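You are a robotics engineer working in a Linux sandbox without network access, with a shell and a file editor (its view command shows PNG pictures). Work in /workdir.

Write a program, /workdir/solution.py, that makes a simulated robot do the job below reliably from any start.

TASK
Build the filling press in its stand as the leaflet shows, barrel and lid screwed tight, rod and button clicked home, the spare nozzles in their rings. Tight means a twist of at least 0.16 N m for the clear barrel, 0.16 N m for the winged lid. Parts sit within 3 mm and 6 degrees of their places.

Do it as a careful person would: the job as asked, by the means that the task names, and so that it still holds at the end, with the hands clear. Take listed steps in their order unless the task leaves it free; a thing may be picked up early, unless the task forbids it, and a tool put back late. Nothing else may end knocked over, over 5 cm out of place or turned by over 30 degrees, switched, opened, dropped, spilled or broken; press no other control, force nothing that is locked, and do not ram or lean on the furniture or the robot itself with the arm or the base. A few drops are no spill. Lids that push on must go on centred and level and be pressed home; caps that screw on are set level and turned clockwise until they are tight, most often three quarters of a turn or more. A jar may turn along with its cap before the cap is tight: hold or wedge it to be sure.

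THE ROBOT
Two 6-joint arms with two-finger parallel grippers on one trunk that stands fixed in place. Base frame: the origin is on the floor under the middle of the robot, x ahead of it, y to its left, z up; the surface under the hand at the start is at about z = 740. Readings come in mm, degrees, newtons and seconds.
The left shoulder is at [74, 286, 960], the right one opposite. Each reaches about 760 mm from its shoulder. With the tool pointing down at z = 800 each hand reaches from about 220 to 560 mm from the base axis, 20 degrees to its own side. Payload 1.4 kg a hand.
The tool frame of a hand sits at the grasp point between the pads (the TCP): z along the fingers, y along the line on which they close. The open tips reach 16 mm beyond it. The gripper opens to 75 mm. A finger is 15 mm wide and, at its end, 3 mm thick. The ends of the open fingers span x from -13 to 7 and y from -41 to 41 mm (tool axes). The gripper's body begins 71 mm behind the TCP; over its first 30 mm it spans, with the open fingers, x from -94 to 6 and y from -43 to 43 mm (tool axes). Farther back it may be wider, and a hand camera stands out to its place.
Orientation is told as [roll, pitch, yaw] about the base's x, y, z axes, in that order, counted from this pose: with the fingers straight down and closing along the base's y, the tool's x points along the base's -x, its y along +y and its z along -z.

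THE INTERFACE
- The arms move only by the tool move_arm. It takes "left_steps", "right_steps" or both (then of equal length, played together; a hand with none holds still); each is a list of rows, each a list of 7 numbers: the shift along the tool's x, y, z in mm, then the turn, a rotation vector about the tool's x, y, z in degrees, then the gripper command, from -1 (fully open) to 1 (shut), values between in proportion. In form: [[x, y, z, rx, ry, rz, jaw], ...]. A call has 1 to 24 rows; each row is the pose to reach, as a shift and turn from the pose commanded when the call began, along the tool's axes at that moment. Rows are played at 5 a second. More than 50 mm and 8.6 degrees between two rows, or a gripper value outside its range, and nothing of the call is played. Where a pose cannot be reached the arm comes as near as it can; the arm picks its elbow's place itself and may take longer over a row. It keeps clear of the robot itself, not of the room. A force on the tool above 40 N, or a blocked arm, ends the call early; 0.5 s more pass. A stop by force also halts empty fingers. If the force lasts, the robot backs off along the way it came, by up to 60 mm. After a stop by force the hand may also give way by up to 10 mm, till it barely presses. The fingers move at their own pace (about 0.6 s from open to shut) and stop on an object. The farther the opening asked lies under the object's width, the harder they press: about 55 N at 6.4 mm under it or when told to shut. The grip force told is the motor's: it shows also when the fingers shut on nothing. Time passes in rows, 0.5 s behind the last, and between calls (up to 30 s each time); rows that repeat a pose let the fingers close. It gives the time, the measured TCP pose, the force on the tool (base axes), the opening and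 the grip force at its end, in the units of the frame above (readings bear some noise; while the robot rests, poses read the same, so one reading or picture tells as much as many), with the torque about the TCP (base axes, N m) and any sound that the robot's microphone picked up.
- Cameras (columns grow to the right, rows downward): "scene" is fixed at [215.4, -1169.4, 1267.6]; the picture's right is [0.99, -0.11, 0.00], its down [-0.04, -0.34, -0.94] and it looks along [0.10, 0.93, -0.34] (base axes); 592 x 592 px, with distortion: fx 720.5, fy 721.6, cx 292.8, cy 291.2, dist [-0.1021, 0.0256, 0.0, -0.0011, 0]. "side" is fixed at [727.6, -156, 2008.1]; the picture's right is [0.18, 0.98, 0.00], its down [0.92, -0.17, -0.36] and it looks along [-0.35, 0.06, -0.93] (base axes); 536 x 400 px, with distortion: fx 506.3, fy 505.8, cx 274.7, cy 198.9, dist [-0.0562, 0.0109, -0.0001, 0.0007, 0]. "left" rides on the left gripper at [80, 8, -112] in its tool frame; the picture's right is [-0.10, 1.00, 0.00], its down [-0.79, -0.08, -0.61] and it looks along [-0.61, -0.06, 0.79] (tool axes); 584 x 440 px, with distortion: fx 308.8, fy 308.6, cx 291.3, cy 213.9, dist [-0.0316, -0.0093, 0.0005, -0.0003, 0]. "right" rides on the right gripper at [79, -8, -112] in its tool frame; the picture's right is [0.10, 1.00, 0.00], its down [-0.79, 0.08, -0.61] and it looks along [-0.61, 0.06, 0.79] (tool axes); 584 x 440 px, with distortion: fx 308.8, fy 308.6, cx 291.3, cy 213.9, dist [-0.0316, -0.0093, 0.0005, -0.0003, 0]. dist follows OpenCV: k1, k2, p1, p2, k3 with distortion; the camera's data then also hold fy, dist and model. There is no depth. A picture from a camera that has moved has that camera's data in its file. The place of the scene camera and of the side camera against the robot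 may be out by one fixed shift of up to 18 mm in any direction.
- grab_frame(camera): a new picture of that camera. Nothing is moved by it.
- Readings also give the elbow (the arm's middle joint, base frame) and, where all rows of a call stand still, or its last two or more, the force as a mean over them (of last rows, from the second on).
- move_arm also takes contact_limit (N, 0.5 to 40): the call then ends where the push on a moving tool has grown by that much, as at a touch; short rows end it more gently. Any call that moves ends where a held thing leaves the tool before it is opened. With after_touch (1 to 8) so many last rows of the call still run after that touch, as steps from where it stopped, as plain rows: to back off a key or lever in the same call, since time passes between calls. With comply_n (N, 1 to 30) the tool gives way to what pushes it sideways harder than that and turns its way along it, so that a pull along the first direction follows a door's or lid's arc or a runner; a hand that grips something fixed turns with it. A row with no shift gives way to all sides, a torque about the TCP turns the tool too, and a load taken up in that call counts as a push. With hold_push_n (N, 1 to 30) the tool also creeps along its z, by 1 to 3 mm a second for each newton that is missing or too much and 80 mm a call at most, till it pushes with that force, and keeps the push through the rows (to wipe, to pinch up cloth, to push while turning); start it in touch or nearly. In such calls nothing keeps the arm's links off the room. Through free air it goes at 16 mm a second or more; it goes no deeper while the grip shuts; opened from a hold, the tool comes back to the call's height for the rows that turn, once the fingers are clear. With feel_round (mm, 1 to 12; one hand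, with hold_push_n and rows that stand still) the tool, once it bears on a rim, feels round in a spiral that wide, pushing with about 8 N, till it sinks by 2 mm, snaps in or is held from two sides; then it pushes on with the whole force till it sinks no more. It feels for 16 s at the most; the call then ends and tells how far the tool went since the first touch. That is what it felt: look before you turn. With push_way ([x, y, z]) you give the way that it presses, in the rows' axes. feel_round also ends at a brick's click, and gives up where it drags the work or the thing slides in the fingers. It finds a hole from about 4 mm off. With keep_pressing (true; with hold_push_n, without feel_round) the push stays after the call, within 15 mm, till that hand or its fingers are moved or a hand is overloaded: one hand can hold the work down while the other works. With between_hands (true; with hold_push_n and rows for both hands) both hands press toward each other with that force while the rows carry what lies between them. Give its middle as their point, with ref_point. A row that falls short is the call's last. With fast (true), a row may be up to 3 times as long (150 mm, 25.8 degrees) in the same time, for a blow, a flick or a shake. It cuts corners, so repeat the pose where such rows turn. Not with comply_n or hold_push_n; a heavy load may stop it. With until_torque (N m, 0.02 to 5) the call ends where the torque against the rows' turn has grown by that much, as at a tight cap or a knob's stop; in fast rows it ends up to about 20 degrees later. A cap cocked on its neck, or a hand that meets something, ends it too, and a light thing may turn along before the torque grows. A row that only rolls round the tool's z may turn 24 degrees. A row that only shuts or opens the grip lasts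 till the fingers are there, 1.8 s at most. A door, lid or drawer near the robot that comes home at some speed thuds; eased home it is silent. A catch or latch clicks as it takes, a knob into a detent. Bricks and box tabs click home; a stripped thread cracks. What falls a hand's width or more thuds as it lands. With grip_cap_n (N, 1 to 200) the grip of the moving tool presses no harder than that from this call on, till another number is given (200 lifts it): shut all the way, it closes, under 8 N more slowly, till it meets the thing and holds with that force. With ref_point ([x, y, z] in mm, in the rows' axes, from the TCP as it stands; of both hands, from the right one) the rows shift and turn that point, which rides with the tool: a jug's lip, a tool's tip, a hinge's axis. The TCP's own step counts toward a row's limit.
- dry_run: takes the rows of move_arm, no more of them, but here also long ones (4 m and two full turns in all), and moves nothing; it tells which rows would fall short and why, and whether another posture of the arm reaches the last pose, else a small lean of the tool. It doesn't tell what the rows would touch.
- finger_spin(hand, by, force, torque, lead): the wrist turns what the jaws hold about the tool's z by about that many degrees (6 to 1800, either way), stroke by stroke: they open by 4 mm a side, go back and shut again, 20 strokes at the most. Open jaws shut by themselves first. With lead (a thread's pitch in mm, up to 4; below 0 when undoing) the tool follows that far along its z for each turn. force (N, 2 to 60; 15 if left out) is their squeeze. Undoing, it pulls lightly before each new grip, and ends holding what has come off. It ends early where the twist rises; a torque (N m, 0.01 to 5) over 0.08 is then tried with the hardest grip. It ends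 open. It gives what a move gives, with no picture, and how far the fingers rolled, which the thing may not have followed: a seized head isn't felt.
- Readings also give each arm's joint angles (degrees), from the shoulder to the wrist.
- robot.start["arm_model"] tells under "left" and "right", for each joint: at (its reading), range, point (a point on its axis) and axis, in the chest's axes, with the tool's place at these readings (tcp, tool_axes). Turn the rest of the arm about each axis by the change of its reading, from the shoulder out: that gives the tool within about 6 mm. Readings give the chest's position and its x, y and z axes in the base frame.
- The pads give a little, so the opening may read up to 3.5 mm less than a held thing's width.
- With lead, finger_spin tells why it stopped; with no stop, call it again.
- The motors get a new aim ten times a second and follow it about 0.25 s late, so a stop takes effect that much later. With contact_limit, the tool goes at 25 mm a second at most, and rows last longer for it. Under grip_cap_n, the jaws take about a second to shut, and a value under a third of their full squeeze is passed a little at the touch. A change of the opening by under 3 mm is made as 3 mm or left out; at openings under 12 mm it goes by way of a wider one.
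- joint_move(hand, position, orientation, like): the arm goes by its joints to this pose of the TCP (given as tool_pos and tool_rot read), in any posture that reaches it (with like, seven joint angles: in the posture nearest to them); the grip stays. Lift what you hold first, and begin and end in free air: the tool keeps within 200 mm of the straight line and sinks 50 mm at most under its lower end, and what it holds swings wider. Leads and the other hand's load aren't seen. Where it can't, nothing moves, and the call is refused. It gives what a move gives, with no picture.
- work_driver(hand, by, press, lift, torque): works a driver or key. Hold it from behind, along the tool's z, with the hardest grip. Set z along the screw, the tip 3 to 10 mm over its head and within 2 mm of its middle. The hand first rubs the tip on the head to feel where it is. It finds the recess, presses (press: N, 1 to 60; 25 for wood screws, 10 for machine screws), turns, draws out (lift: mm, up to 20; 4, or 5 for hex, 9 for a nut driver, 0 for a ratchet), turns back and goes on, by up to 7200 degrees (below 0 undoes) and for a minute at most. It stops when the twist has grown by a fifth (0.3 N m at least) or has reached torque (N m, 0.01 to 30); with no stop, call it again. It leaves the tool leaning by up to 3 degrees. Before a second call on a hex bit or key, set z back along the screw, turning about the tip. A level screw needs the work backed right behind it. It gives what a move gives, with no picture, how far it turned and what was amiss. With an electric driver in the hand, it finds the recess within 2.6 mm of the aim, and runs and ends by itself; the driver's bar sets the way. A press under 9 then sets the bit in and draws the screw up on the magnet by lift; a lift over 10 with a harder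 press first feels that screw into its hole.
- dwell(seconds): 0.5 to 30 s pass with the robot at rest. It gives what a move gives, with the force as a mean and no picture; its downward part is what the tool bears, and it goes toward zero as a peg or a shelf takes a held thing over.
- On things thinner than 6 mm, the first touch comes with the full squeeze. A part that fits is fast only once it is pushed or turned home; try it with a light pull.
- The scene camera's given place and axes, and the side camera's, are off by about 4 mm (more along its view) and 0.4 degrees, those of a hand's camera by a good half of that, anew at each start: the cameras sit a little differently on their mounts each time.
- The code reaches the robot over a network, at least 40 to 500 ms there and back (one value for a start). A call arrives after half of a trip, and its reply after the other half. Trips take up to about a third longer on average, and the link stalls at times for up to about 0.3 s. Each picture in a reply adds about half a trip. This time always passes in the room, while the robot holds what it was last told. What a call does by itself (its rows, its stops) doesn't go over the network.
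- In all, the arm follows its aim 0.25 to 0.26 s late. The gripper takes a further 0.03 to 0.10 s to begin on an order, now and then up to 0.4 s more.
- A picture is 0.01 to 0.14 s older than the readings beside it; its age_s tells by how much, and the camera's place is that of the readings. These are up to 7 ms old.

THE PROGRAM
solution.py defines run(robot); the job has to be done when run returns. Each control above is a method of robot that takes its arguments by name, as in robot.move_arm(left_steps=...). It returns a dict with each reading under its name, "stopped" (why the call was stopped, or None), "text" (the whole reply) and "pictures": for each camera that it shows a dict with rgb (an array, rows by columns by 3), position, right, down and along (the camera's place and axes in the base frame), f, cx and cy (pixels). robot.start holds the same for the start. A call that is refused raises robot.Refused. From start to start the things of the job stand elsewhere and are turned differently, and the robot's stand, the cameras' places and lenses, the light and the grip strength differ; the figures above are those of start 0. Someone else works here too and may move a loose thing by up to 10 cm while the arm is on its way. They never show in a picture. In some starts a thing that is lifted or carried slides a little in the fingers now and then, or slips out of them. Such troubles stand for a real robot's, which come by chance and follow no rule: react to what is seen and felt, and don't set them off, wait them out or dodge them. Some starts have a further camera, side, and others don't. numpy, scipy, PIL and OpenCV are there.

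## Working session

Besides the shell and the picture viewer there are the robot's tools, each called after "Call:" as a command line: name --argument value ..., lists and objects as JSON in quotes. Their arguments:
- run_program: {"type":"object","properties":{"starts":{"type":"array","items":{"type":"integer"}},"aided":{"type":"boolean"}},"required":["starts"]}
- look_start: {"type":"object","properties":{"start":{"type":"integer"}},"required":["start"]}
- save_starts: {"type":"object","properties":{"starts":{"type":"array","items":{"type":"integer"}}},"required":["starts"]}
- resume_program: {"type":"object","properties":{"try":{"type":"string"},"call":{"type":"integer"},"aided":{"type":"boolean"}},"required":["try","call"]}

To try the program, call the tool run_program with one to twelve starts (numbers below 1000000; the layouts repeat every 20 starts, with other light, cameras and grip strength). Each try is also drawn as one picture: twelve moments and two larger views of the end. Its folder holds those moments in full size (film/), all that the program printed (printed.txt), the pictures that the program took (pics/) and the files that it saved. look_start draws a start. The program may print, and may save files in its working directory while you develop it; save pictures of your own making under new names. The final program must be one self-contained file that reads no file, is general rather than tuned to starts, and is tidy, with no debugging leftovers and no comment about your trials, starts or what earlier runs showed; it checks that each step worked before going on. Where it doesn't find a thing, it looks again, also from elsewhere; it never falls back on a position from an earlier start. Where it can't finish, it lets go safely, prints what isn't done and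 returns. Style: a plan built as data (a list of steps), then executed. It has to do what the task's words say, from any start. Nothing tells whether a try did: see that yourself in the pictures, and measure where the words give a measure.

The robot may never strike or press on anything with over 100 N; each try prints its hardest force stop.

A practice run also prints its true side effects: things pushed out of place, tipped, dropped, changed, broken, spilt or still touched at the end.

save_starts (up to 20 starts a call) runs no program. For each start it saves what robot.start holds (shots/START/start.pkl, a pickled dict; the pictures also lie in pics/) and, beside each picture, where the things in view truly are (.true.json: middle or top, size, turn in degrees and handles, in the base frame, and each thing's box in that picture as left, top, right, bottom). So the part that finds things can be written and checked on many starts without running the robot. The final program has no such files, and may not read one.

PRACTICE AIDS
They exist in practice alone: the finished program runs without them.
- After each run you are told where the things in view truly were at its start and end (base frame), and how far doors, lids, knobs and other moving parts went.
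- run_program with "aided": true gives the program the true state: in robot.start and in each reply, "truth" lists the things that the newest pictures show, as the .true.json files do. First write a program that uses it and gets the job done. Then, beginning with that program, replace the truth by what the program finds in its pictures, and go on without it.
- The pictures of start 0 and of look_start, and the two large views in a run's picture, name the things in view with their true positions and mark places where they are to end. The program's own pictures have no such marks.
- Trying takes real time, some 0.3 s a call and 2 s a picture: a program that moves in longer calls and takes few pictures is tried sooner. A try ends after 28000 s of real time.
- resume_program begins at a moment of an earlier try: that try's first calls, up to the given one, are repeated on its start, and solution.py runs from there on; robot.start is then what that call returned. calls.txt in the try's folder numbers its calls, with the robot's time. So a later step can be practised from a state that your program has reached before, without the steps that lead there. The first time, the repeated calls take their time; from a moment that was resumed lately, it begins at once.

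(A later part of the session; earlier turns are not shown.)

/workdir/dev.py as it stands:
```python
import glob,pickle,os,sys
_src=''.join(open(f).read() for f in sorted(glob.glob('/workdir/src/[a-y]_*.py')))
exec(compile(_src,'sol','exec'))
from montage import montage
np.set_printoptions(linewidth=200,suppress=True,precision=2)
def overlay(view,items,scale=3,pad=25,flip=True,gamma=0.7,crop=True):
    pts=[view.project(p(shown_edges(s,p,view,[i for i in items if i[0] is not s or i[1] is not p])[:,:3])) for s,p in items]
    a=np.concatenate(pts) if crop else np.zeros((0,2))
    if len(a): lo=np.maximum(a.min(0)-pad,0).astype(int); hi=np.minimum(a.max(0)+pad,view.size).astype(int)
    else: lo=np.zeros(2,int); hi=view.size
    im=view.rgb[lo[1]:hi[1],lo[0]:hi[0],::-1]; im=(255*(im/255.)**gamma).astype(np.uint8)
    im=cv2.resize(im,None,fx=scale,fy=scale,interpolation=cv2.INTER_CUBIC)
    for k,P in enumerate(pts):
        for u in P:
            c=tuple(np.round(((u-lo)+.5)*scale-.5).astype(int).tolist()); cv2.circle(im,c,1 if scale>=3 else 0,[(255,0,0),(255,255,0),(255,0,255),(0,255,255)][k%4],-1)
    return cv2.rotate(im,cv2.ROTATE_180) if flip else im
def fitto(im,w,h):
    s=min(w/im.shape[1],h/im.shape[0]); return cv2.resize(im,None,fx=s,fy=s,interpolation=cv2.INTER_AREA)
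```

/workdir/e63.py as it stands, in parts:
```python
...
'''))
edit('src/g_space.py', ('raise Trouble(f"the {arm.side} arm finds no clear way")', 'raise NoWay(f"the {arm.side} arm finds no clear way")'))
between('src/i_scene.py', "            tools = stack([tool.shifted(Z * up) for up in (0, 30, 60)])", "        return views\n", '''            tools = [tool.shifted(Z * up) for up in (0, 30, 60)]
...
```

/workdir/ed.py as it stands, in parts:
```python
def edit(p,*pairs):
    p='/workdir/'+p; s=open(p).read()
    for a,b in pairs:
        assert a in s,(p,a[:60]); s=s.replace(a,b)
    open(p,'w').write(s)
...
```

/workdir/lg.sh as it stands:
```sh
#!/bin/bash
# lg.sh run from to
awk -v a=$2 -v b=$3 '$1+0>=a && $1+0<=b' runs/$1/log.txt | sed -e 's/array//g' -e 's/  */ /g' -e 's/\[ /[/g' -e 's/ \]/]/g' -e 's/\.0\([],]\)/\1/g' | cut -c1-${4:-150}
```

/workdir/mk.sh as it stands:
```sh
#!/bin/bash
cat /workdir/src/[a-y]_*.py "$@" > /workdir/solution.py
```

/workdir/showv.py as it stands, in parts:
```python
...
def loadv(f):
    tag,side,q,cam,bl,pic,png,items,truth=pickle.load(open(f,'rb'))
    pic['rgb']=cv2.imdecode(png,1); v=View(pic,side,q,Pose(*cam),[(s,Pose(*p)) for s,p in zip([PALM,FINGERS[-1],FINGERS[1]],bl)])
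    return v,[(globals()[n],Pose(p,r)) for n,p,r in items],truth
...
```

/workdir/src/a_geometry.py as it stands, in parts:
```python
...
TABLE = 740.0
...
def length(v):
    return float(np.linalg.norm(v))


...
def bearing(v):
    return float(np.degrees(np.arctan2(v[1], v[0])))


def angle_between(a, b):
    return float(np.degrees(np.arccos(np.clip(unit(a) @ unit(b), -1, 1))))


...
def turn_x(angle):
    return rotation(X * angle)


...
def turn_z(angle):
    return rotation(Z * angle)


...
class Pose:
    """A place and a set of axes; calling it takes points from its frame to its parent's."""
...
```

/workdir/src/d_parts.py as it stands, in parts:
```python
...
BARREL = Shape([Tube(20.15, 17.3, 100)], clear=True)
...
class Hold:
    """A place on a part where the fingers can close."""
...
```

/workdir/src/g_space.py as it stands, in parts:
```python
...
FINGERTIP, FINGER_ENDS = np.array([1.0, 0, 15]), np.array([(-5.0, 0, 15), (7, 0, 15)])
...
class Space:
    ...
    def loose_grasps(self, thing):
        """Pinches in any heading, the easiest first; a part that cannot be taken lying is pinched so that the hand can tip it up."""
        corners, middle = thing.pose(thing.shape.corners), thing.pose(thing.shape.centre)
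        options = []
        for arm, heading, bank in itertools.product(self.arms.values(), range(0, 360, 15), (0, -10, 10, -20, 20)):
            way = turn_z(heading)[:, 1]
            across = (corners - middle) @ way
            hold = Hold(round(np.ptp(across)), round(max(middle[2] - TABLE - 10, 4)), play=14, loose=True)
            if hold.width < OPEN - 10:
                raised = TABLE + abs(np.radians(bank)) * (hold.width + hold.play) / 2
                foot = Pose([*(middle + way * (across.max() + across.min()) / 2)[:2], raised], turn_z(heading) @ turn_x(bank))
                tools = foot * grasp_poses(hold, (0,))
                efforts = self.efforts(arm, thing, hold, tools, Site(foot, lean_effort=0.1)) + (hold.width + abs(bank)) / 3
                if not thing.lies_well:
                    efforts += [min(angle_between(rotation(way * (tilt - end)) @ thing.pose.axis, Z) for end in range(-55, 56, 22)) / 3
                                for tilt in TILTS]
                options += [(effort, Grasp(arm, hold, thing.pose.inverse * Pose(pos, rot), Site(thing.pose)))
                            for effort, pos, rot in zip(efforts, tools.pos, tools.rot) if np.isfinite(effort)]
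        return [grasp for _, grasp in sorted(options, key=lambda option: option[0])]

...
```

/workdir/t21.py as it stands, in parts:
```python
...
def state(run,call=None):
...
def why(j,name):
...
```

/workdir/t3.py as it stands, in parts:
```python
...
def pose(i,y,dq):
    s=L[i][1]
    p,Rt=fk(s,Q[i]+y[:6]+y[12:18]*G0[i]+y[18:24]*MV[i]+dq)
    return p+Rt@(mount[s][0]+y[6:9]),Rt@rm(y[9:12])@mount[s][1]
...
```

```bash
cd /workdir && cat showv.py; cat t21.py; cat x_resume.py; sed -n 150,232p runs/065_start82/calls.txt | cut -c1-110 | sed -n 1,20p
```

```text
from dev import *
def loadv(f):
    tag,side,q,cam,bl,pic,png,items,truth=pickle.load(open(f,'rb'))
    pic['rgb']=cv2.imdecode(png,1); v=View(pic,side,q,Pose(*cam),[(s,Pose(*p)) for s,p in zip([PALM,FINGERS[-1],FINGERS[1]],bl)])
    return v,[(globals()[n],Pose(p,r)) for n,p,r in items],truth
if __name__=='__main__':
    d=sys.argv[1]; full=sys.argv[2]=='f'; ims=[]
    for k in sys.argv[3:]:
        for f in sorted(glob.glob(f'runs/{d}/v{k}*.pkl' if '_' in k else f'runs/{d}/v{k}_*.pkl'))[:1]:
            v,items,_=loadv(f); im=fitto(overlay(v,items,scale=2 if full else 3,crop=not full,pad=30),440 if full else 330,330)
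            c=np.zeros((330,440 if full else 330,3),np.uint8); c[:im.shape[0],:im.shape[1]]=im[:330,:c.shape[1]]; cv2.putText(c,os.path.basename(f)[:-4],(3,12),0,.45,(255,255,255)); ims.append(c)
    n=3 if full else 4
    while len(ims)%n and len(ims)>n: ims.append(ims[0]*0)
    cv2.imwrite('v/s.png',np.vstack([np.hstack(ims[i:i+n]) for i in range(0,len(ims),n)]))
from surv import *
import dev
def state(run,call=None):
    d='runs/'+run
    if call is None: call=max(int(os.path.basename(f)[2:-4]) for f in glob.glob(d+'/st*.pkl'))
    V,start,T=pickle.load(open(sorted(glob.glob(d+'/s[0-9]*.pkl'),key=lambda f:int(os.path.basename(f)[1:-4]))[0],'rb'))
    class R: pass
    r=R(); r.start=start; dev.log=lambda *a,**k:None
    j=Job(r); S=pickle.load(open(f'{d}/st{call}.pkl','rb')); P=lambda p:p and Pose(*p)
    j.calibration.values=S['values']
    for n,p in S['poses'].items(): j.things[n].pose=P(p)
    j.seated.update({j.things[n]:P(p) for n,p in S['seated'].items()})
    j.things['barrel'].top_known=S['top']
    for s,(aim,op,load) in S['arms'].items():
        a=j.arms[s]; a.aim=a.q=aim; a.opening=a.width=op
        if load: t=j.things[load[0]]; a.load=Load(t,t.holds[load[1]] if isinstance(load[1],int) else Hold(*load[1]),P(load[2]),P(load[2])); a.width=a.load.hold.width
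    j.space.leaflets=[Hull(c) for c in S['leaflets']]; j.space.known_table=Hull(S['table']); j.space.note_table()
    return j
def why(j,name):
    t=j.things[name]; site=Site(t.pose); print(name,t.pose(t.shape.centre),round(angle_between(t.pose.axis,Z)))
    for arm in j.arms.values():
      for hold in t.holds:
        spins=hold.spins if abs(site.pose.axis[2])>0.9 else (0,180)
        tools=site.pose*grasp_poses(hold,spins)
        for spare in (True,False):
            r=np.maximum(reach_effort(arm,tools,spare),reach_effort(arm,tools.shifted(Z*50),spare)); ok=np.isfinite(r)
            if ok.any():
                for play in (20,10):
                    gap=clearance(Pose(tools.pos[ok],tools.rot[ok]),hand_balls(hold.width+play),j.space.obstacles(arm,(t,)),True)
                    k=np.nonzero(ok)[0][gap.argmax()]
                    print(' ',arm.side,hold.fingertips,'spare',spare,'play',play,'reach',ok.sum(),'best gap %.1f'%gap.max(),'tilt',TILTS[k//len(spins)],'spin',spins[k%len(spins)])
if __name__=='__main__':
    j=state(sys.argv[1])
    for n in sys.argv[2:]: why(j,n.replace('_',' '))
import glob,os
def restore(robot,run,call,rebuild=False):
    """Job as it was in runs/<run> after that call"""
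    d='/workdir/runs/'+run; V,start,T=pickle.load(open(sorted(glob.glob(d+'/s[0-9]*.pkl'),key=lambda f:int(os.path.basename(f)[1:-4]))[0] if not os.path.exists(d+'/origin') else open(d+'/origin').read(),'rb'))
    open('origin','w').write(open(d+'/origin').read() if os.path.exists(d+'/origin') else sorted(glob.glob(d+'/s[0-9]*.pkl'),key=lambda f:int(os.path.basename(f)[1:-4]))[0])
    V=[View(dict(pic,rgb=cv2.imdecode(png,1)),side,q,Pose(*cam),[(s,Pose(*p)) for s,p in zip([PALM,FINGERS[-1],FINGERS[1]],bl)]) for side,q,cam,bl,pic,png in V]
    spy=Spy(robot); now=spy.start; spy.start=start; j=Job(spy); spy.calls=call; spy.truth.update(T)
    for a in j.arms.values():
        if f'{a.side}_tool_pos' in now: a.note(now)
    P=lambda p:p and Pose(*p)
    if rebuild:
        lf,ta=j.look_from,Arm.take_aim; j.look_from=lambda places:V; Arm.take_aim=lambda s:None; j.survey(); del j.look_from; Arm.take_aim=ta
        for a in j.arms.values(): a.aim=a.q
        return j
    S=pickle.load(open(f'{d}/st{call}.pkl','rb')); j.calibration.values=S['values']; j.overview=V; j.brightness=table_brightness(TABLE_MIDDLE,120,V); j.calibration.update(V); spy.truth.update(S['truth'])
    for n,p in S['poses'].items(): j.things[n].pose=P(p)
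    j.seated.update({j.things[n]:P(p) for n,p in S['seated'].items()})
    j.brought.update({j.things[n]:P(p) for n,p in S['brought'].items()}); j.to_do=S['to_do']; j.things['barrel'].top_known=S['top']
    for s,(aim,op,load) in S['arms'].items():
        a=j.arms[s]; a.aim,a.opening=aim,op
        if f'{s}_tool_pos' not in now: a.note(spy.dwell(seconds=0.5))
        if load: t=j.things[load[0]]; a.load=Load(t,t.holds[load[1]] if isinstance(load[1],int) else Hold(*load[1]),P(load[2]),P(load[2]))
    j.space.leaflets=[Hull(c) for c in S['leaflets']]; j.space.known_table=Hull(S['table']); j.space.note_table()
    return j
def go_on(j,n=99):
    try:
        j.to_do=j.to_do[:n]; j.work(); j.stand_clear(); print('done',SPY.calls)
    except BaseException as e: log(traceback.format_exc()); print('FAILED',repr(e),SPY.calls)
150 245.8 s move_arm
151 247.8 s move_arm
152 249.0 s dwell
153 249.2 s grab_frame
154 250.2 s dry_run
155 255.4 s move_arm
156 256.3 s joint_move
157 257.4 s dwell
158 257.6 s grab_frame
159 259.4 s move_arm
160 260.5 s move_arm
161 262.0 s move_arm
162 263.2 s move_arm
163 265.9 s move_arm
164 266.8 s joint_move
165 268.5 s move_arm
166 269.4 s joint_move
167 270.5 s move_arm
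168 271.8 s move_arm
169 274.1 s move_arm
```

```bash
cd /workdir && python3 showv.py 065_start82 f 158 180 218 && cat > t76.py <<'E'
from t21 import *
for run,call in (('065_start82',153),):
    j=state(run,call); t=j.things['yellow nozzle']
    print(t.pose(t.shape.centre),bearing(t.pose.axis), j.things['block'].pose.pos,j.things['block'].pose.yaw)
    for g in j.space.loose_grasps(t)[:25]:
        T=g.tool; y=T.rot[:,1]
        print(g.arm.side,g.hold.width,'jaw vs axis',round(angle_between(y,t.pose.axis)),'jaw bearing',round(bearing(y)),'bank',round(90-angle_between(y,Z)),'lean',round(angle_between(T.axis,-Z)),'lean bearing',round(bearing(T.axis)),'tip in part',g.pose(FINGERTIP).round(1))
    why(j,'yellow nozzle')
E
python3 t76.py
```

```text
[216.02  89.9  750.87] -164.9862295458773 [274.92  38.73 740.  ] 96.23917898267676
right 33 jaw vs axis 62 jaw bearing -105 bank 0 lean 37 lean bearing 165 tip in part [ 4.7  2.  22.2]
right 33 jaw vs axis 67 jaw bearing -105 bank -10 lean 38 lean bearing 152 tip in part [ 1.2  3.2 24.2]
right 38 jaw vs axis 54 jaw bearing -120 bank -10 lean 46 lean bearing 140 tip in part [ 0.5  1.  25.2]
left 33 jaw vs axis 118 jaw bearing -45 bank 0 lean 37 lean bearing -135 tip in part [ 4.7 -2.1 22.2]
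right 38 jaw vs axis 49 jaw bearing -120 bank 0 lean 37 lean bearing 150 tip in part [ 4.7  0.3 22.1]
left 30 jaw vs axis 107 jaw bearing -60 bank -10 lean 31 lean bearing -167 tip in part [ 1.2 -1.  21.6]
left 33 jaw vs axis 121 jaw bearing -45 bank -10 lean 31 lean bearing -152 tip in part [ 1.2 -1.3 22.4]
right 38 jaw vs axis 54 jaw bearing -120 bank -10 lean 53 lean bearing 142 tip in part [ 0.2  0.8 25.7]
right 33 jaw vs axis 59 jaw bearing -105 bank 10 lean 31 lean bearing -178 tip in part [ 1.2  1.3 22.4]
left 27 jaw vs axis 97 jaw bearing 105 bank -20 lean 36 lean bearing -134 tip in part [-1.8 -2.4 22.4]
left 30 jaw vs axis 110 jaw bearing -60 bank -20 lean 29 lean bearing 170 tip in part [-1.8 -0.2 21.8]
right 38 jaw vs axis 45 jaw bearing -120 bank 10 lean 31 lean bearing 167 tip in part [ 0.7 -0.2 22.4]
left 38 jaw vs axis 135 jaw bearing -30 bank -10 lean 24 lean bearing -143 tip in part [ 1.3 -0.4 21.8]
left 27 jaw vs axis 97 jaw bearing -75 bank -20 lean 36 lean bearing 164 tip in part [-1.8  2.4 22.4]
left 30 jaw vs axis 104 jaw bearing -60 bank 0 lean 37 lean bearing -150 tip in part [ 4.4 -2.  21.2]
right 33 jaw vs axis 72 jaw bearing -105 bank -20 lean 41 lean bearing 141 tip in part [-2.   4.3 26.2]
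yellow nozzle [216.02  89.9  750.87] 69
  left 26.5 spare True play 20 reach 17 best gap -14.3 tilt -75 spin 180
  left 26.5 spare True play 10 reach 17 best gap -14.3 tilt -75 spin 180
  left 26.5 spare False play 20 reach 17 best gap -14.3 tilt -75 spin 180
  left 26.5 spare False play 10 reach 17 best gap -14.3 tilt -75 spin 180
  left 34.5 spare True play 20 reach 5 best gap -4.0 tilt 90 spin 0
  left 34.5 spare True play 10 reach 5 best gap -4.0 tilt 90 spin 0
  left 34.5 spare False play 20 reach 5 best gap -4.0 tilt 90 spin 0
  left 34.5 spare False play 10 reach 5 best gap -4.0 tilt 90 spin 0
  right 26.5 spare True play 20 reach 16 best gap -14.3 tilt -75 spin 180
  right 26.5 spare True play 10 reach 16 best gap -14.3 tilt -75 spin 180
  right 26.5 spare False play 20 reach 16 best gap -14.3 tilt -75 spin 180
  right 26.5 spare False play 10 reach 16 best gap -14.3 tilt -75 spin 180
  right 34.5 spare True play 20 reach 1 best gap -4.0 tilt 90 spin 0
  right 34.5 spare True play 10 reach 1 best gap -4.0 tilt 90 spin 0
  right 34.5 spare False play 20 reach 1 best gap -4.0 tilt 90 spin 0
  right 34.5 spare False play 10 reach 1 best gap -4.0 tilt 90 spin 0
```

View /workdir/v/s.png

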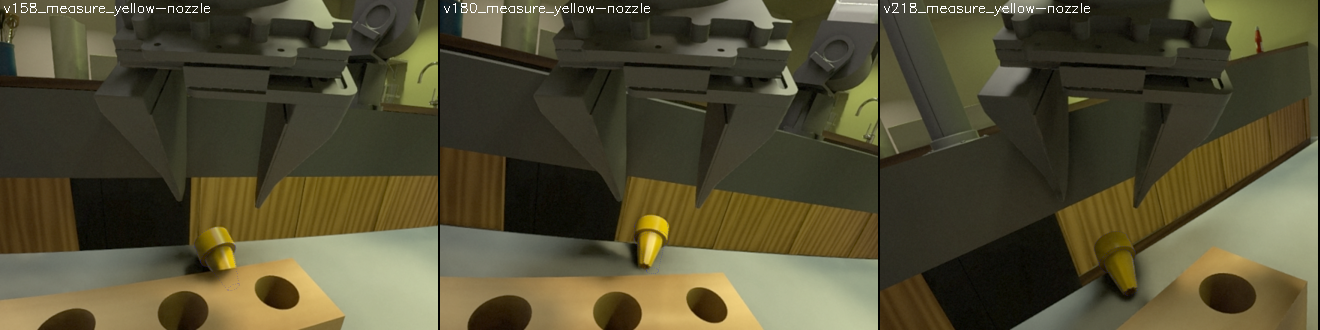

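```bash
cd /workdir && cat > e64.py <<'E'
from ed import *
edit('src/g_space.py',
('''        corners, middle = thing.pose(thing.shape.corners), thing.pose(thing.shape.centre)
        options = []
        for arm, heading, bank in itertools.product(self.arms.values(), range(0, 360, 15), (0, -10, 10, -20, 20)):
            way = turn_z(heading)[:, 1]
            across = (corners - middle) @ way
            hold = Hold(round(np.ptp(across)), round(max(middle[2] - TABLE - 10, 4)), play=14, loose=True)
''','''        corners, options = thing.pose(thing.shape.corners), []
        for arm, heading, bank in itertools.product(self.arms.values(), range(0, 360, 15), (0, -10, 10, -20, 20)):
            way = turn_z(heading)[:, 1]
            across = corners @ way
            first, second = (corners[abs(across - end) < 2].mean(0) for end in (across.min(), across.max()))  # where the pads meet it
            middle, skew = (first + second) / 2, length(np.cross(second - first, way))
            hold = Hold(round(np.ptp(across)), round(max(middle[2] - TABLE - 10, 4)), effort=max(skew - 12, 0) / 2, play=14, loose=True)
'''),
('''foot = Pose([*(middle + way * (across.max() + across.min()) / 2)[:2], raised], turn_z(heading) @ turn_x(bank))''',
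 '''foot = Pose([*middle[:2], raised], turn_z(heading) @ turn_x(bank))'''))
E
python3 e64.py && cat ed.py && sed -i 's/g.hold.width,/g.hold.width,round(g.hold.effort,1),/' t76.py && python3 t76.py | head -26; grep -n "corners" src/b_shapes.py
```

```text
def edit(p,*pairs):
    p='/workdir/'+p; s=open(p).read()
    for a,b in pairs:
        assert a in s,(p,a[:60]); s=s.replace(a,b)
    open(p,'w').write(s)
def between(p,a,b,new):
    p='/workdir/'+p; s=open(p).read(); i=s.index(a); j=s.index(b,i) if b else len(s); open(p,'w').write(s[:i]+new+s[j:])
[216.02  89.9  750.87] -164.9862295458773 [274.92  38.73 740.  ] 96.23917898267676
left 30 0.0 jaw vs axis 107 jaw bearing -60 bank -10 lean 38 lean bearing -163 tip in part [ 3.6  2.2 32.3]
left 30 0.0 jaw vs axis 110 jaw bearing -60 bank -20 lean 41 lean bearing -174 tip in part [ 0.2  3.6 33.2]
left 30 0.0 jaw vs axis 110 jaw bearing -60 bank -20 lean 36 lean bearing 179 tip in part [ 0.6  3.3 32.6]
right 38 3.0 jaw vs axis 49 jaw bearing -120 bank 0 lean 37 lean bearing 150 tip in part [ 3.9  2.9 20.1]
right 38 3.0 jaw vs axis 54 jaw bearing -120 bank -10 lean 46 lean bearing 140 tip in part [-0.3  3.5 23.2]
left 30 0.0 jaw vs axis 110 jaw bearing -60 bank -20 lean 48 lean bearing -169 tip in part [-0.2  4.  33.9]
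right 38 3.0 jaw vs axis 54 jaw bearing -120 bank -10 lean 53 lean bearing 142 tip in part [-0.6  3.3 23.7]
right 33 7.0 jaw vs axis 67 jaw bearing -105 bank -10 lean 38 lean bearing 152 tip in part [ 0.7  4.3 22.7]
right 33 7.0 jaw vs axis 62 jaw bearing -105 bank 0 lean 37 lean bearing 165 tip in part [ 4.1  3.2 20.7]
right 38 3.0 jaw vs axis 45 jaw bearing -120 bank 10 lean 31 lean bearing 167 tip in part [-0.1  2.4 20.4]
right 33 7.0 jaw vs axis 62 jaw bearing -105 bank 0 lean 30 lean bearing 165 tip in part [ 4.6  3.4 20.1]
left 27 0.0 jaw vs axis 97 jaw bearing -75 bank -20 lean 36 lean bearing 164 tip in part [ 1.4  2.7 33.2]
left 33 7.0 jaw vs axis 118 jaw bearing -45 bank 0 lean 37 lean bearing -135 tip in part [ 4.1 -3.2 20.7]
left 33 7.0 jaw vs axis 121 jaw bearing -45 bank -10 lean 31 lean bearing -152 tip in part [ 0.6 -2.4 20.9]
right 38 3.0 jaw vs axis 60 jaw bearing -120 bank -20 lean 48 lean bearing 131 tip in part [-3.8  4.5 25.6]
right 33 7.0 jaw vs axis 59 jaw bearing -105 bank 10 lean 31 lean bearing -178 tip in part [ 0.6  2.4 20.9]
right 33 7.0 jaw vs axis 72 jaw bearing -105 bank -20 lean 41 lean bearing 141 tip in part [-2.6  5.4 24.7]
yellow nozzle [216.02  89.9  750.87] 69
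  left 26.5 spare True play 20 reach 17 best gap -14.3 tilt -75 spin 180
  left 26.5 spare True play 10 reach 17 best gap -14.3 tilt -75 spin 180
  left 26.5 spare False play 20 reach 17 best gap -14.3 tilt -75 spin 180
  left 26.5 spare False play 10 reach 17 best gap -14.3 tilt -75 spin 180
  left 34.5 spare True play 20 reach 5 best gap -4.0 tilt 90 spin 0
  left 34.5 spare True play 10 reach 5 best gap -4.0 tilt 90 spin 0
  left 34.5 spare False play 20 reach 5 best gap -4.0 tilt 90 spin 0
28:        self.corners = np.array([turn_z(a) @ [r * 1.02, 0, h] for r, h in self.profile for a in range(0, 360, 30)]) + self.centre
70:    def __init__(self, corners):
71:        self.corners = np.array(corners, float)
72:        self.hull = ConvexHull(self.corners)
86:                    lines.append(line_points(*self.corners[np.delete(hull.simplices[i], k)]))
126:        self.corners = np.concatenate([solid.corners for solid in solids])
```

```bash
cd /workdir && cp bak/src_065/g_space.py src/g_space.py && cat > e64.py <<'E'
from ed import *
edit('src/g_space.py',
('''        corners, middle = thing.pose(thing.shape.corners), thing.pose(thing.shape.centre)
        options = []
        for arm, heading, bank''','''        corners, options = thing.pose(thing.shape.corners), []
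        narrowest = min((corners @ turn_z(heading)[:, 0] for heading in range(0, 180, 2)), key=np.ptp)  # the way it turns in a pinch
        middle = sum(corners[abs(narrowest - end) < 2].mean(0) for end in (narrowest.min(), narrowest.max())) / 2
        for arm, heading, bank'''))
E
python3 e64.py && python3 t76.py | head -22
cat > x_four.py <<'E'
PLAN=PLAN[:4]
E
./mk.sh x_job.py x_four.py
```

```text
[216.02  89.9  750.87] -164.9862295458773 [274.92  38.73 740.  ] 96.23917898267676
right 33 0.0 jaw vs axis 62 jaw bearing -105 bank 0 lean 37 lean bearing 165 tip in part [ 6.8 -2.8 30.4]
left 30 0.0 jaw vs axis 107 jaw bearing -60 bank -10 lean 38 lean bearing -163 tip in part [ 3.6  2.2 32.3]
right 33 0.0 jaw vs axis 62 jaw bearing -105 bank 0 lean 45 lean bearing 165 tip in part [ 6.4 -3.1 31. ]
left 33 0.0 jaw vs axis 118 jaw bearing -45 bank 0 lean 45 lean bearing -135 tip in part [ 6.4  3.1 31. ]
left 30 0.0 jaw vs axis 110 jaw bearing -60 bank -20 lean 41 lean bearing -174 tip in part [ 0.2  3.6 33.2]
left 30 0.0 jaw vs axis 110 jaw bearing -60 bank -20 lean 36 lean bearing 179 tip in part [ 0.6  3.3 32.6]
right 33 0.0 jaw vs axis 59 jaw bearing -105 bank 10 lean 38 lean bearing 178 tip in part [ 2.8 -4.1 31.1]
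left 33 0.0 jaw vs axis 121 jaw bearing -45 bank -10 lean 38 lean bearing -148 tip in part [ 2.8  4.1 31.1]
right 38 0.0 jaw vs axis 54 jaw bearing -120 bank -10 lean 53 lean bearing 142 tip in part [ 1.3 -4.7 31.4]
left 38 0.0 jaw vs axis 135 jaw bearing -30 bank -10 lean 31 lean bearing -137 tip in part [ 1.7  5.9 27.8]
right 38 0.0 jaw vs axis 54 jaw bearing -120 bank -10 lean 46 lean bearing 140 tip in part [ 1.6 -4.5 30.9]
left 33 0.0 jaw vs axis 124 jaw bearing -45 bank -20 lean 29 lean bearing -175 tip in part [ 0.   4.4 30.6]
right 41 0.0 jaw vs axis 31 jaw bearing -135 bank 10 lean 31 lean bearing 152 tip in part [ 0.2 -6.3 24.6]
left 30 0.0 jaw vs axis 110 jaw bearing -60 bank -20 lean 48 lean bearing -169 tip in part [-0.2  4.  33.9]
right 33 0.0 jaw vs axis 67 jaw bearing -105 bank -10 lean 46 lean bearing 155 tip in part [ 3.  -1.7 33.2]
left 38 0.0 jaw vs axis 138 jaw bearing -30 bank -20 lean 29 lean bearing -160 tip in part [-1.9  6.2 27.9]
left 38 0.0 jaw vs axis 138 jaw bearing -30 bank -20 lean 25 lean bearing -172 tip in part [-1.4  5.6 27.5]
left 27 0.0 jaw vs axis 97 jaw bearing -75 bank -20 lean 36 lean bearing 164 tip in part [ 1.4  2.7 33.2]
right 41 0.0 jaw vs axis 28 jaw bearing -135 bank 20 lean 29 lean bearing 175 tip in part [-3.7 -6.3 24.7]
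yellow nozzle [216.02  89.9  750.87] 69
  left 26.5 spare True play 20 reach 17 best gap -14.3 tilt -75 spin 180
```

Call:
run_program --starts '[82,102,122,142,162,182]' --aided true

```text
start 82: the program ran to its end; ended at 373 s after 223 calls; force stops 0; side effects: none; picture: runs/066_start82/film.png
truly, at the start (base frame, mm): press stand middle [477.0, -115.0, 765.0], turned -90.0 degrees; nozzle ring middle [382.0, -239.0, 747.0], turned 82.0 degrees; pink nozzle middle [347.0, 40.0, 759.0], turned 14.0 degrees; yellow nozzle middle [215.0, 86.0, 750.0], turned 124.0 degrees; green nozzle middle [347.0, 175.0, 759.0], turned -47.0 degrees; piston middle [437.0, 70.0, 751.0], turned -75.0 degrees; clear barrel middle [357.0, -118.0, 760.0], turned 148.0 degrees; plunger rod middle [279.0, -31.0, 798.0], turned -84.0 degrees; winged lid middle [233.0, -320.0, 751.0], turned -61.0 degrees; thumb button middle [577.0, -86.0, 752.0], turned -132.0 degrees; drying block middle [273.0, 35.0, 756.0], turned -84.0 degrees; green felt pen middle [347.0, 314.0, 758.0], turned -90.0 degrees; pen rest middle [347.0, 309.0, 749.0], turned -90.0 degrees; crank handle middle [247.0, 360.0, 756.0], turned -90.0 degrees; thumb nut middle [422.0, 320.0, 747.0], turned -90.0 degrees; purple pen holder middle [490.0, 315.0, 782.0], turned -90.0 degrees
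truly, at the end (base frame, mm): press stand middle [477.0, -115.0, 765.0], turned -90.0 degrees; nozzle ring middle [477.0, -76.0, 791.0], turned 150.0 degrees; pink nozzle middle [476.0, -176.0, 779.0], turned 15.0 degrees; yellow nozzle middle [477.0, -75.0, 782.0], turned -14.0 degrees; green nozzle middle [476.0, -134.0, 779.0], turned -76.0 degrees; piston middle [437.0, 70.0, 751.0], turned -75.0 degrees; clear barrel middle [357.0, -118.0, 760.0], turned 148.0 degrees; plunger rod middle [279.0, -31.0, 798.0], turned -84.0 degrees; winged lid middle [233.0, -320.0, 751.0], turned -61.0 degrees; thumb button middle [577.0, -86.0, 752.0], turned -132.0 degrees; rubber chuck middle [247.0, 425.0, 750.0], turned -90.0 degrees; small wheel middle [327.0, 425.0, 754.0], turned -90.0 degrees; crank handle middle [247.0, 360.0, 756.0], turned -90.0 degrees; drive wheel middle [302.0, 520.0, 753.0], turned -90.0 degrees; white boiled egg middle [252.0, 605.0, 773.0], turned -90.0 degrees; green felt pen middle [347.0, 314.0, 758.0], turned -90.0 degrees
The filling press is built.
calls 223 real 375 cpu 86 MB 456

start 102: the program ran to its end; ended at 415 s after 224 calls; force stops 0; side effects: none; picture: runs/066_start102/film.png
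truly, at the start (base frame, mm): press stand middle [477.0, -115.0, 765.0], turned -90.0 degrees; nozzle ring middle [382.0, -239.0, 747.0], turned 82.0 degrees; pink nozzle middle [347.0, 40.0, 759.0], turned 14.0 degrees; yellow nozzle middle [215.0, 86.0, 750.0], turned 124.0 degrees; green nozzle middle [347.0, 175.0, 759.0], turned -47.0 degrees; piston middle [437.0, 70.0, 751.0], turned -75.0 degrees; clear barrel middle [357.0, -118.0, 760.0], turned 148.0 degrees; plunger rod middle [279.0, -31.0, 798.0], turned -84.0 degrees; winged lid middle [233.0, -320.0, 751.0], turned -61.0 degrees; thumb button middle [577.0, -85.0, 752.0], turned -132.0 degrees; drying block middle [273.0, 35.0, 756.0], turned -84.0 degrees; green felt pen middle [347.0, 314.0, 758.0], turned -90.0 degrees; pen rest middle [347.0, 309.0, 749.0], turned -90.0 degrees; crank handle middle [247.0, 360.0, 756.0], turned -90.0 degrees; thumb nut middle [422.0, 320.0, 747.0], turned -90.0 degrees; purple pen holder middle [490.0, 315.0, 782.0], turned -90.0 degrees
truly, at the end (base frame, mm): press stand middle [477.0, -115.0, 765.0], turned -90.0 degrees; nozzle ring middle [476.0, -75.0, 791.0], turned 150.0 degrees; pink nozzle middle [476.0, -176.0, 779.0], turned 27.0 degrees; yellow nozzle middle [476.0, -75.0, 782.0], turned -16.0 degrees; green nozzle middle [476.0, -134.0, 779.0], turned -77.0 degrees; piston middle [437.0, 70.0, 751.0], turned -75.0 degrees; clear barrel middle [357.0, -118.0, 760.0], turned 148.0 degrees; plunger rod middle [279.0, -31.0, 798.0], turned -84.0 degrees; winged lid middle [233.0, -320.0, 751.0], turned -61.0 degrees; thumb button middle [577.0, -85.0, 752.0], turned -132.0 degrees; crank handle middle [247.0, 360.0, 756.0], turned -90.0 degrees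; white boiled egg middle [252.0, 605.0, 773.0], turned -90.0 degrees; green felt pen middle [347.0, 314.0, 758.0], turned -90.0 degrees; pen rest middle [347.0, 309.0, 749.0], turned -90.0 degrees; striper base middle [456.0, 480.0, 798.0], turned -90.0 degrees; thumb nut middle [422.0, 320.0, 747.0], turned -90.0 degrees
The filling press is built.
calls 224 real 365 cpu 79 MB 459

start 122: the program ran to its end; ended at 366 s after 227 calls; force stops 0; side effects: none; picture: runs/066_start122/film.png
truly, at the start (base frame, mm): press stand middle [477.0, -115.0, 765.0], turned -90.0 degrees; nozzle ring middle [382.0, -239.0, 747.0], turned 82.0 degrees; pink nozzle middle [347.0, 40.0, 759.0], turned 14.0 degrees; yellow nozzle middle [215.0, 86.0, 750.0], turned 124.0 degrees; green nozzle middle [347.0, 175.0, 759.0], turned -47.0 degrees; piston middle [437.0, 70.0, 751.0], turned -75.0 degrees; clear barrel middle [357.0, -118.0, 760.0], turned 148.0 degrees; plunger rod middle [279.0, -31.0, 798.0], turned -84.0 degrees; winged lid middle [233.0, -320.0, 751.0], turned -61.0 degrees; thumb button middle [577.0, -86.0, 752.0], turned -132.0 degrees; drying block middle [273.0, 35.0, 756.0], turned -84.0 degrees; green felt pen middle [347.0, 314.0, 758.0], turned -90.0 degrees; pen rest middle [347.0, 309.0, 749.0], turned -90.0 degrees; crank handle middle [247.0, 360.0, 756.0], turned -90.0 degrees; thumb nut middle [422.0, 320.0, 747.0], turned -90.0 degrees; purple pen holder middle [490.0, 315.0, 782.0], turned -90.0 degrees
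truly, at the end (base frame, mm): press stand middle [477.0, -115.0, 765.0], turned -90.0 degrees; nozzle ring middle [476.0, -75.0, 791.0], turned 150.0 degrees; pink nozzle middle [476.0, -176.0, 779.0], turned 14.0 degrees; yellow nozzle middle [476.0, -75.0, 782.0], turned -17.0 degrees; green nozzle middle [476.0, -134.0, 779.0], turned -77.0 degrees; piston middle [437.0, 70.0, 751.0], turned -75.0 degrees; clear barrel middle [357.0, -118.0, 760.0], turned 148.0 degrees; plunger rod middle [279.0, -31.0, 798.0], turned -84.0 degrees; winged lid middle [233.0, -320.0, 751.0], turned -61.0 degrees; thumb button middle [577.0, -86.0, 752.0], turned -132.0 degrees; rubber chuck middle [247.0, 425.0, 750.0], turned -90.0 degrees; small wheel middle [327.0, 425.0, 754.0], turned -90.0 degrees; crank handle middle [247.0, 360.0, 756.0], turned -90.0 degrees; drive wheel middle [302.0, 520.0, 753.0], turned -90.0 degrees; white boiled egg middle [252.0, 605.0, 773.0], turned -90.0 degrees; green felt pen middle [347.0, 314.0, 758.0], turned -90.0 degrees
The filling press is built.
calls 227 real 367 cpu 89 MB 458

start 142: the program ran to its end; ended at 360 s after 217 calls; force stops 0; side effects: none; picture: runs/066_start142/film.png
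truly, at the start (base frame, mm): press stand middle [477.0, -115.0, 765.0], turned -90.0 degrees; nozzle ring middle [382.0, -239.0, 747.0], turned 82.0 degrees; pink nozzle middle [347.0, 40.0, 759.0], turned 14.0 degrees; yellow nozzle middle [215.0, 86.0, 750.0], turned 124.0 degrees; green nozzle middle [347.0, 175.0, 759.0], turned -47.0 degrees; piston middle [437.0, 70.0, 751.0], turned -75.0 degrees; clear barrel middle [357.0, -118.0, 760.0], turned 148.0 degrees; plunger rod middle [279.0, -31.0, 798.0], turned -84.0 degrees; winged lid middle [233.0, -320.0, 751.0], turned -61.0 degrees; thumb button middle [577.0, -86.0, 752.0], turned -132.0 degrees; drying block middle [273.0, 35.0, 756.0], turned -84.0 degrees; green felt pen middle [347.0, 314.0, 758.0], turned -90.0 degrees; pen rest middle [347.0, 309.0, 749.0], turned -90.0 degrees; crank handle middle [247.0, 360.0, 756.0], turned -90.0 degrees; thumb nut middle [422.0, 320.0, 747.0], turned -90.0 degrees; purple pen holder middle [490.0, 315.0, 782.0], turned -90.0 degrees
truly, at the end (base frame, mm): press stand middle [477.0, -115.0, 765.0], turned -90.0 degrees; nozzle ring middle [477.0, -76.0, 791.0], turned 150.0 degrees; pink nozzle middle [476.0, -176.0, 779.0], turned 27.0 degrees; yellow nozzle middle [477.0, -76.0, 782.0], turned 15.0 degrees; green nozzle middle [476.0, -134.0, 779.0], turned -75.0 degrees; piston middle [437.0, 70.0, 751.0], turned -75.0 degrees; clear barrel middle [357.0, -118.0, 760.0], turned 148.0 degrees; plunger rod middle [279.0, -31.0, 798.0], turned -84.0 degrees; winged lid middle [233.0, -320.0, 751.0], turned -61.0 degrees; thumb button middle [577.0, -86.0, 752.0], turned -132.0 degrees; rubber chuck middle [247.0, 425.0, 750.0], turned -90.0 degrees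; small wheel middle [327.0, 425.0, 754.0], turned -90.0 degrees; crank handle middle [247.0, 360.0, 756.0], turned -90.0 degrees; green felt pen middle [347.0, 314.0, 758.0], turned -90.0 degrees; pen rest middle [347.0, 309.0, 749.0], turned -90.0 degrees; striper base middle [456.0, 480.0, 798.0], turned -90.0 degrees
The filling press is built.
calls 217 real 360 cpu 84 MB 455

start 162: the program ran to its end; ended at 384 s after 220 calls; force stops 0; side effects: none; picture: runs/066_start162/film.png
truly, at the start (base frame, mm): press stand middle [477.0, -115.0, 765.0], turned -90.0 degrees; nozzle ring middle [382.0, -239.0, 747.0], turned 82.0 degrees; pink nozzle middle [347.0, 40.0, 759.0], turned 14.0 degrees; yellow nozzle middle [215.0, 86.0, 750.0], turned 124.0 degrees; green nozzle middle [347.0, 175.0, 759.0], turned -47.0 degrees; piston middle [437.0, 70.0, 751.0], turned -75.0 degrees; clear barrel middle [357.0, -118.0, 760.0], turned 148.0 degrees; plunger rod middle [279.0, -31.0, 798.0], turned -84.0 degrees; winged lid middle [233.0, -320.0, 751.0], turned -61.0 degrees; thumb button middle [577.0, -86.0, 752.0], turned -132.0 degrees; drying block middle [273.0, 35.0, 756.0], turned -84.0 degrees; green felt pen middle [347.0, 314.0, 758.0], turned -90.0 degrees; pen rest middle [347.0, 309.0, 749.0], turned -90.0 degrees; crank handle middle [247.0, 360.0, 756.0], turned -90.0 degrees; thumb nut middle [422.0, 320.0, 747.0], turned -90.0 degrees; purple pen holder middle [490.0, 315.0, 782.0], turned -90.0 degrees
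truly, at the end (base frame, mm): press stand middle [477.0, -115.0, 765.0], turned -90.0 degrees; nozzle ring middle [477.0, -76.0, 791.0], turned 150.0 degrees; pink nozzle middle [476.0, -176.0, 779.0], turned 90.0 degrees; yellow nozzle middle [478.0, -76.0, 782.0], turned -16.0 degrees; green nozzle middle [477.0, -134.0, 779.0], turned -77.0 degrees; piston middle [437.0, 70.0, 751.0], turned -75.0 degrees; clear barrel middle [357.0, -118.0, 760.0], turned 148.0 degrees; plunger rod middle [279.0, -31.0, 798.0], turned -84.0 degrees; winged lid middle [233.0, -320.0, 751.0], turned -61.0 degrees; thumb button middle [577.0, -86.0, 752.0], turned -132.0 degrees; rubber chuck middle [247.0, 425.0, 750.0], turned -90.0 degrees; crank handle middle [247.0, 360.0, 756.0], turned -90.0 degrees; small wheel middle [327.0, 425.0, 754.0], turned -90.0 degrees; drive wheel middle [302.0, 520.0, 753.0], turned -90.0 degrees; white boiled egg middle [252.0, 605.0, 773.0], turned -90.0 degrees; green felt pen middle [347.0, 314.0, 758.0], turned -90.0 degrees
The filling press is built.
calls 220 real 368 cpu 84 MB 456

start 182: the program ran to its end; ended at 349 s after 225 calls; force stops 0; side effects: none; picture: runs/066_start182/film.png
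truly, at the start (base frame, mm): press stand middle [477.0, -115.0, 765.0], turned -90.0 degrees; nozzle ring middle [382.0, -239.0, 747.0], turned 82.0 degrees; pink nozzle middle [347.0, 40.0, 759.0], turned 14.0 degrees; yellow nozzle middle [215.0, 86.0, 750.0], turned 124.0 degrees; green nozzle middle [347.0, 175.0, 759.0], turned -47.0 degrees; piston middle [437.0, 70.0, 751.0], turned -75.0 degrees; clear barrel middle [357.0, -118.0, 760.0], turned 148.0 degrees; plunger rod middle [279.0, -31.0, 798.0], turned -84.0 degrees; winged lid middle [233.0, -320.0, 751.0], turned -61.0 degrees; thumb button middle [577.0, -86.0, 752.0], turned -132.0 degrees; drying block middle [273.0, 35.0, 756.0], turned -84.0 degrees; green felt pen middle [347.0, 314.0, 758.0], turned -90.0 degrees; pen rest middle [347.0, 309.0, 749.0], turned -90.0 degrees; crank handle middle [247.0, 360.0, 756.0], turned -90.0 degrees; thumb nut middle [422.0, 320.0, 747.0], turned -90.0 degrees; purple pen holder middle [490.0, 315.0, 782.0], turned -90.0 degrees
truly, at the end (base frame, mm): press stand middle [477.0, -115.0, 765.0], turned -90.0 degrees; nozzle ring middle [477.0, -75.0, 791.0], turned 150.0 degrees; pink nozzle middle [476.0, -176.0, 779.0], turned 29.0 degrees; yellow nozzle middle [476.0, -76.0, 782.0], turned 45.0 degrees; green nozzle middle [476.0, -134.0, 779.0], turned -79.0 degrees; piston middle [437.0, 70.0, 751.0], turned -75.0 degrees; clear barrel middle [357.0, -118.0, 760.0], turned 148.0 degrees; plunger rod middle [279.0, -31.0, 798.0], turned -84.0 degrees; winged lid middle [233.0, -320.0, 751.0], turned -61.0 degrees; thumb button middle [577.0, -86.0, 752.0], turned -132.0 degrees; rubber chuck middle [247.0, 425.0, 750.0], turned -90.0 degrees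; crank handle middle [247.0, 360.0, 756.0], turned -90.0 degrees; small wheel middle [327.0, 425.0, 754.0], turned -90.0 degrees; drive wheel middle [302.0, 520.0, 753.0], turned -90.0 degrees; white boiled egg middle [252.0, 605.0, 773.0], turned -90.0 degrees; green felt pen middle [347.0, 314.0, 758.0], turned -90.0 degrees
The filling press is built.
calls 225 real 367 cpu 86 MB 460
```

```bash
cd /workdir && for r in 065_start75 064_start68; do n=$(grep "TROUBLE the fingers did not get round the barrel" runs/$r/log.txt | head -1| cut -d' ' -f1); echo $r; ./lg.sh $r $((n-32)) $((n+32)) 210; done; grep -l "did not get round" runs/0[56]*/log.txt
```

```text
065_start75
578 measure barrel 0.79 222 [-0.38 1.68 -0.16 0.19 0.12 0.] 0.79
584 grip [0.06 0.42 0.09] [1.26 -0.9 0.38] 39.6
587 in hand 0.69 309 [0.59 1.29 2.03 0.06 -0.12 -0.38]
592 wider 0.49 0.62 [-0.4 -1.28 -3.43 -0.01 -11.2 0.06]
592 in hand 0.62 308 [0.92 0.82 2.15 0. 0.75 -0.02]
594 put down [-0.7 1.79 1.56 0.94 0.3 -0.12]
596 take barrel right tilt 52 70 False [360.44 -296.13 760.55] to goal
601 measure barrel 0.61 372 [-4.64 -0.47 -3.97 0.22 -0.07 -0.37] 0.51
607 off 0 [0.56 -0.41 13.84 -0.2 0.95 0.43] [-0.5 -0.39 -3.97] [0.12 1.79 0.93 -2.78 0.14 0.84]
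607 TROUBLE the fingers did not get round the barrel
612 take barrel right tilt 90 70 False [355.8 -296.59 760.55] ('relay', ([340.27, -214.03, 760.55]), np.False_)
616 measure barrel 0.86 206 [-0.36 -2.05 3. 0.18 -0.05 0.01] 0.86
620 grip [0.07 -0.35 0.1] [0.28 0.64 0.09] 39.9
623 in hand 0.72 194 [0.38 0.1 2.74 0. -1.36 -0.38]
627 in hand 0.73 196 [-0.84 0.29 2.02 0. -0.55 -0.26]
629 put down [-1.39 -0.99 1.16 0. 0.18 -0.14]
631 take barrel right tilt 60 70 False [338.98 -214.89 760.55] ('relay', ([500., 50., 740.]), np.True_)
635 measure barrel 0.66 372 [-1.96 -2.25 1.84 0.06 0.06 0.71] 0.59
639 grip [-0.07 0.21 -0.41] [-0.36 -0.09 -0.3] 39.8
064_start68
174 grip [-0.82 -0.48 -0.94] [-0.61 -1.27 -0.45] 25.5
177 in hand 0.87 152 [1.91 -0.23 -0.07 0.18 0.5 -0.94]
182 in hand 0.8 152 [1.34 -0.79 0.2 0.17 -0.67 -0.83]
182 measure stand 0.9 685 [-0.53 -0.67 2.41 -0.16 0.29 -0.03] 0.9
187 down at [-2.5 -1.4 14.8] lean [-0.2 0.3] yaw -0.0 F [0.6 -1. -1.6]
191 measure stand 0.88 697 [0.65 0.05 2.71 -0.18 0.18 0.13] 0.88
191 check yellow nozzle 0.8 110 [-0.35 0.48 0.29 -0.68 0.11 0.25]
191 truth ([357, -121, 782], [763, 801], -106, 0)
191 ===== screw_tight barrel
191 take barrel right tilt -45 50 False [648.16 -78.46 760.55] ('relay', ([475., -200., 740.]), np.True_)
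196 measure barrel 0.64 279 [0.18 -0.41 -1.31 -0.07 0.25 -0.28] 0.64
204 off 0 [10.66 6.62 19.29 1.6 -3.44 0.18] [0.53 -0.07 -3.7] [-0.09 1.9 0.07 2.68 0.34 -0.31]
204 TROUBLE the fingers did not get round the barrel
209 take barrel right tilt -45 50 False [648.34 -78.87 760.55] ('relay', ([475., -200., 740.]), np.True_)
213 measure barrel 0.27 279 [-3.51 -2.43 -2.37 -0.03 0.1 -0.12] 0.27
233 locate barrel 6
233 find barrel [0.85 0.35 0.28] (([611.5 , -29.66, 760.55]), 90) ([622, -29, 760], [732, 789], -6, 90) lift -1
233 take barrel right tilt 52 70 False [617.14 20.02 760.55] ('relay', ([325., 0., 740.]), np.True_)
runs/061_start74/log.txt
runs/064_start65/log.txt
runs/064_start68/log.txt
runs/065_start75/log.txt
```

```bash
cd /workdir && cat t73.py; python3 t73.py '065_*' | tail -30; for d in runs/065_*; do echo $d; grep -E " N at|click|snap" $d/log.txt | awk '{printf "%s ", ($3=="N" ? $2 : $4)}'; echo; done
```

```text
from showv import *
import re
res={}
pats=sys.argv[1:] or ['05[0-8]','06[0-2]']
for d in sorted(sum((glob.glob(f'runs/{p}_start*') for p in pats),[])):
    if not os.path.exists(d+'/log.txt') or os.path.exists(d+'/origin'): continue
    L=open(d+'/log.txt').read().split('\n'); name=None; hand=None; done=set()
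    for l in L:
        if '=====' in l: name=' '.join(l.split()[2:]); st=None; rocks=0; touch=None
        w=l.split()
        if 'in hand' in l: hand=int(w[0]); st=None; dip=0
        if 'measure stand' in l: st=int(w[0])
        if 'rocked at' in l: rocks+=1
        xyz=lambda:[float(x) for x in re.findall(r'-?\d+\.\d*',l.split(' at ')[1])[:3]]
        if 'touch at' in l and touch is None: touch=xyz()
        if ' down at' in l and st and name not in done and touch:
            done.add(name)
            try: v,items,T=loadv(glob.glob(f'{d}/v{hand}_hand*.pkl')[0]); v2,it2,T2=loadv(glob.glob(f'{d}/v{st}_measure_stand*.pkl')[0])
            except Exception as e: continue
            tool=v.blockers[0][1]; ahead=unit(np.cross(tool.rot[:,1],Z)); R=it2[0][1].rot; off=R@xyz(); t=R@touch
            res.setdefault(name,[]).append((angle_between(tool.axis,-Z),rocks,off@ahead,off@tool.rot[:,1],off[2],t@ahead,t[2]))
for n,s in res.items():
    s=np.array(s); print(n,len(s),'rocks %.1f'%s[:,1].mean(),'down',np.median(s[:,2:5],0).round(1),'sd',s[:,2:5].std(0).round(1),'touch ahead %.1f'%np.median(s[:,5]))
print(np.array(sorted(res['click_home rod'])).round(1).tolist())
runs/065_start75
rod 6 10 snap 14 button snap 6 
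runs/065_start77
rod 6 10 14 snap 17 button 6 snap 10 
runs/065_start79
rod 6 10 14 snap 17 button 6 snap 10 
runs/065_start80
rod 6 10 snap 14 button 6 snap 10 
runs/065_start81
rod 6 10 snap 14 button 6 snap 10 
runs/065_start82

runs/065_start83
rod 6 10 14 snap 17 button 6 snap 10 Traceback (most recent call last):
  File "/workdir/t73.py", line 24, in <module>
    print(np.array(sorted(res['click_home rod'])).round(1).tolist())
                          ~~~^^^^^^^^^^^^^^^^^^
KeyError: 'click_home rod'
```

```bash
cd /workdir && python3 t73.py 065 | tail -12; python3 showv.py 065_start75 f 601 && cp v/s.png v/a.png && python3 showv.py 064_start68 f 196 213 && python3 - <<'E'
import cv2,numpy as np,pickle,glob
cv2.imwrite('v/s.png',np.hstack([cv2.imread('v/a.png'),cv2.imread('v/s.png')]))
from showv import *
for f in ['runs/065_start75/v601_measure_barrel.pkl','runs/065_start75/v616_measure_barrel.pkl','runs/064_start68/v196_measure_barrel.pkl']:
    v,items,T=loadv(f); print(items[0][1](BARREL.centre).round(1),bearing(items[0][1].axis),T['barrel']['centre'],T['barrel']['yaw'])
E
```

```text
set_in ring 7 rocks 0.6 down [0.1 0.7 0.2] sd [0.9 0.9 0.3] touch ahead -0.7
screw_tight barrel 6 rocks 0.5 down [-0.7 -0.5  7.8] sd [1.9 0.4 1. ] touch ahead -1.6
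try_thread lid 6 rocks 1.3 down [1.7 0.2 3.1] sd [0.8 0.9 3.5] touch ahead 9.2
set_in piston 6 rocks 0.2 down [-0.6 -0.3 74.9] sd [0.6 0.5 1.9] touch ahead 0.2
click_home rod 6 rocks 0.3 down [ 0.7 -0.2 -0.4] sd [2.3 1.5 1.4] touch ahead 1.6
screw_tight lid 6 rocks 0.7 down [1.6 0.1 5.1] sd [0.7 0.7 1. ] touch ahead -1.0
click_home button 6 rocks 1.3 down [-0.5  0.2  1.9] sd [1.  0.6 0.4] touch ahead -0.4
[[14.5, 2.0, 4.3, 0.1, -3.1, 1.6, 6.9], [28.5, 0.0, 0.5, -0.5, 1.1, 1.6, 4.8], [28.8, 0.0, -3.4, -0.5, 0.6, 0.8, 5.2], [30.2, 0.0, 1.7, 3.1, -1.7, 1.9, 3.0], [35.1, 0.0, 0.1, -1.7, -0.7, 2.7, 3.6], [44.3, 0.0, 0.8, 0.1, -0.0, 0.7, 4.3]]
[ 370.  -248.7  756.8] 73.4988748930515 [371.0, -246.0, 760.0] 165.0
[ 369.6 -250.7  763.7] 73.51012488446003 [371.0, -246.0, 760.0] 165.0
[600.  -91.8 759.5] -165.04115232279733 [607.0, -92.0, 760.0] -165.0
```

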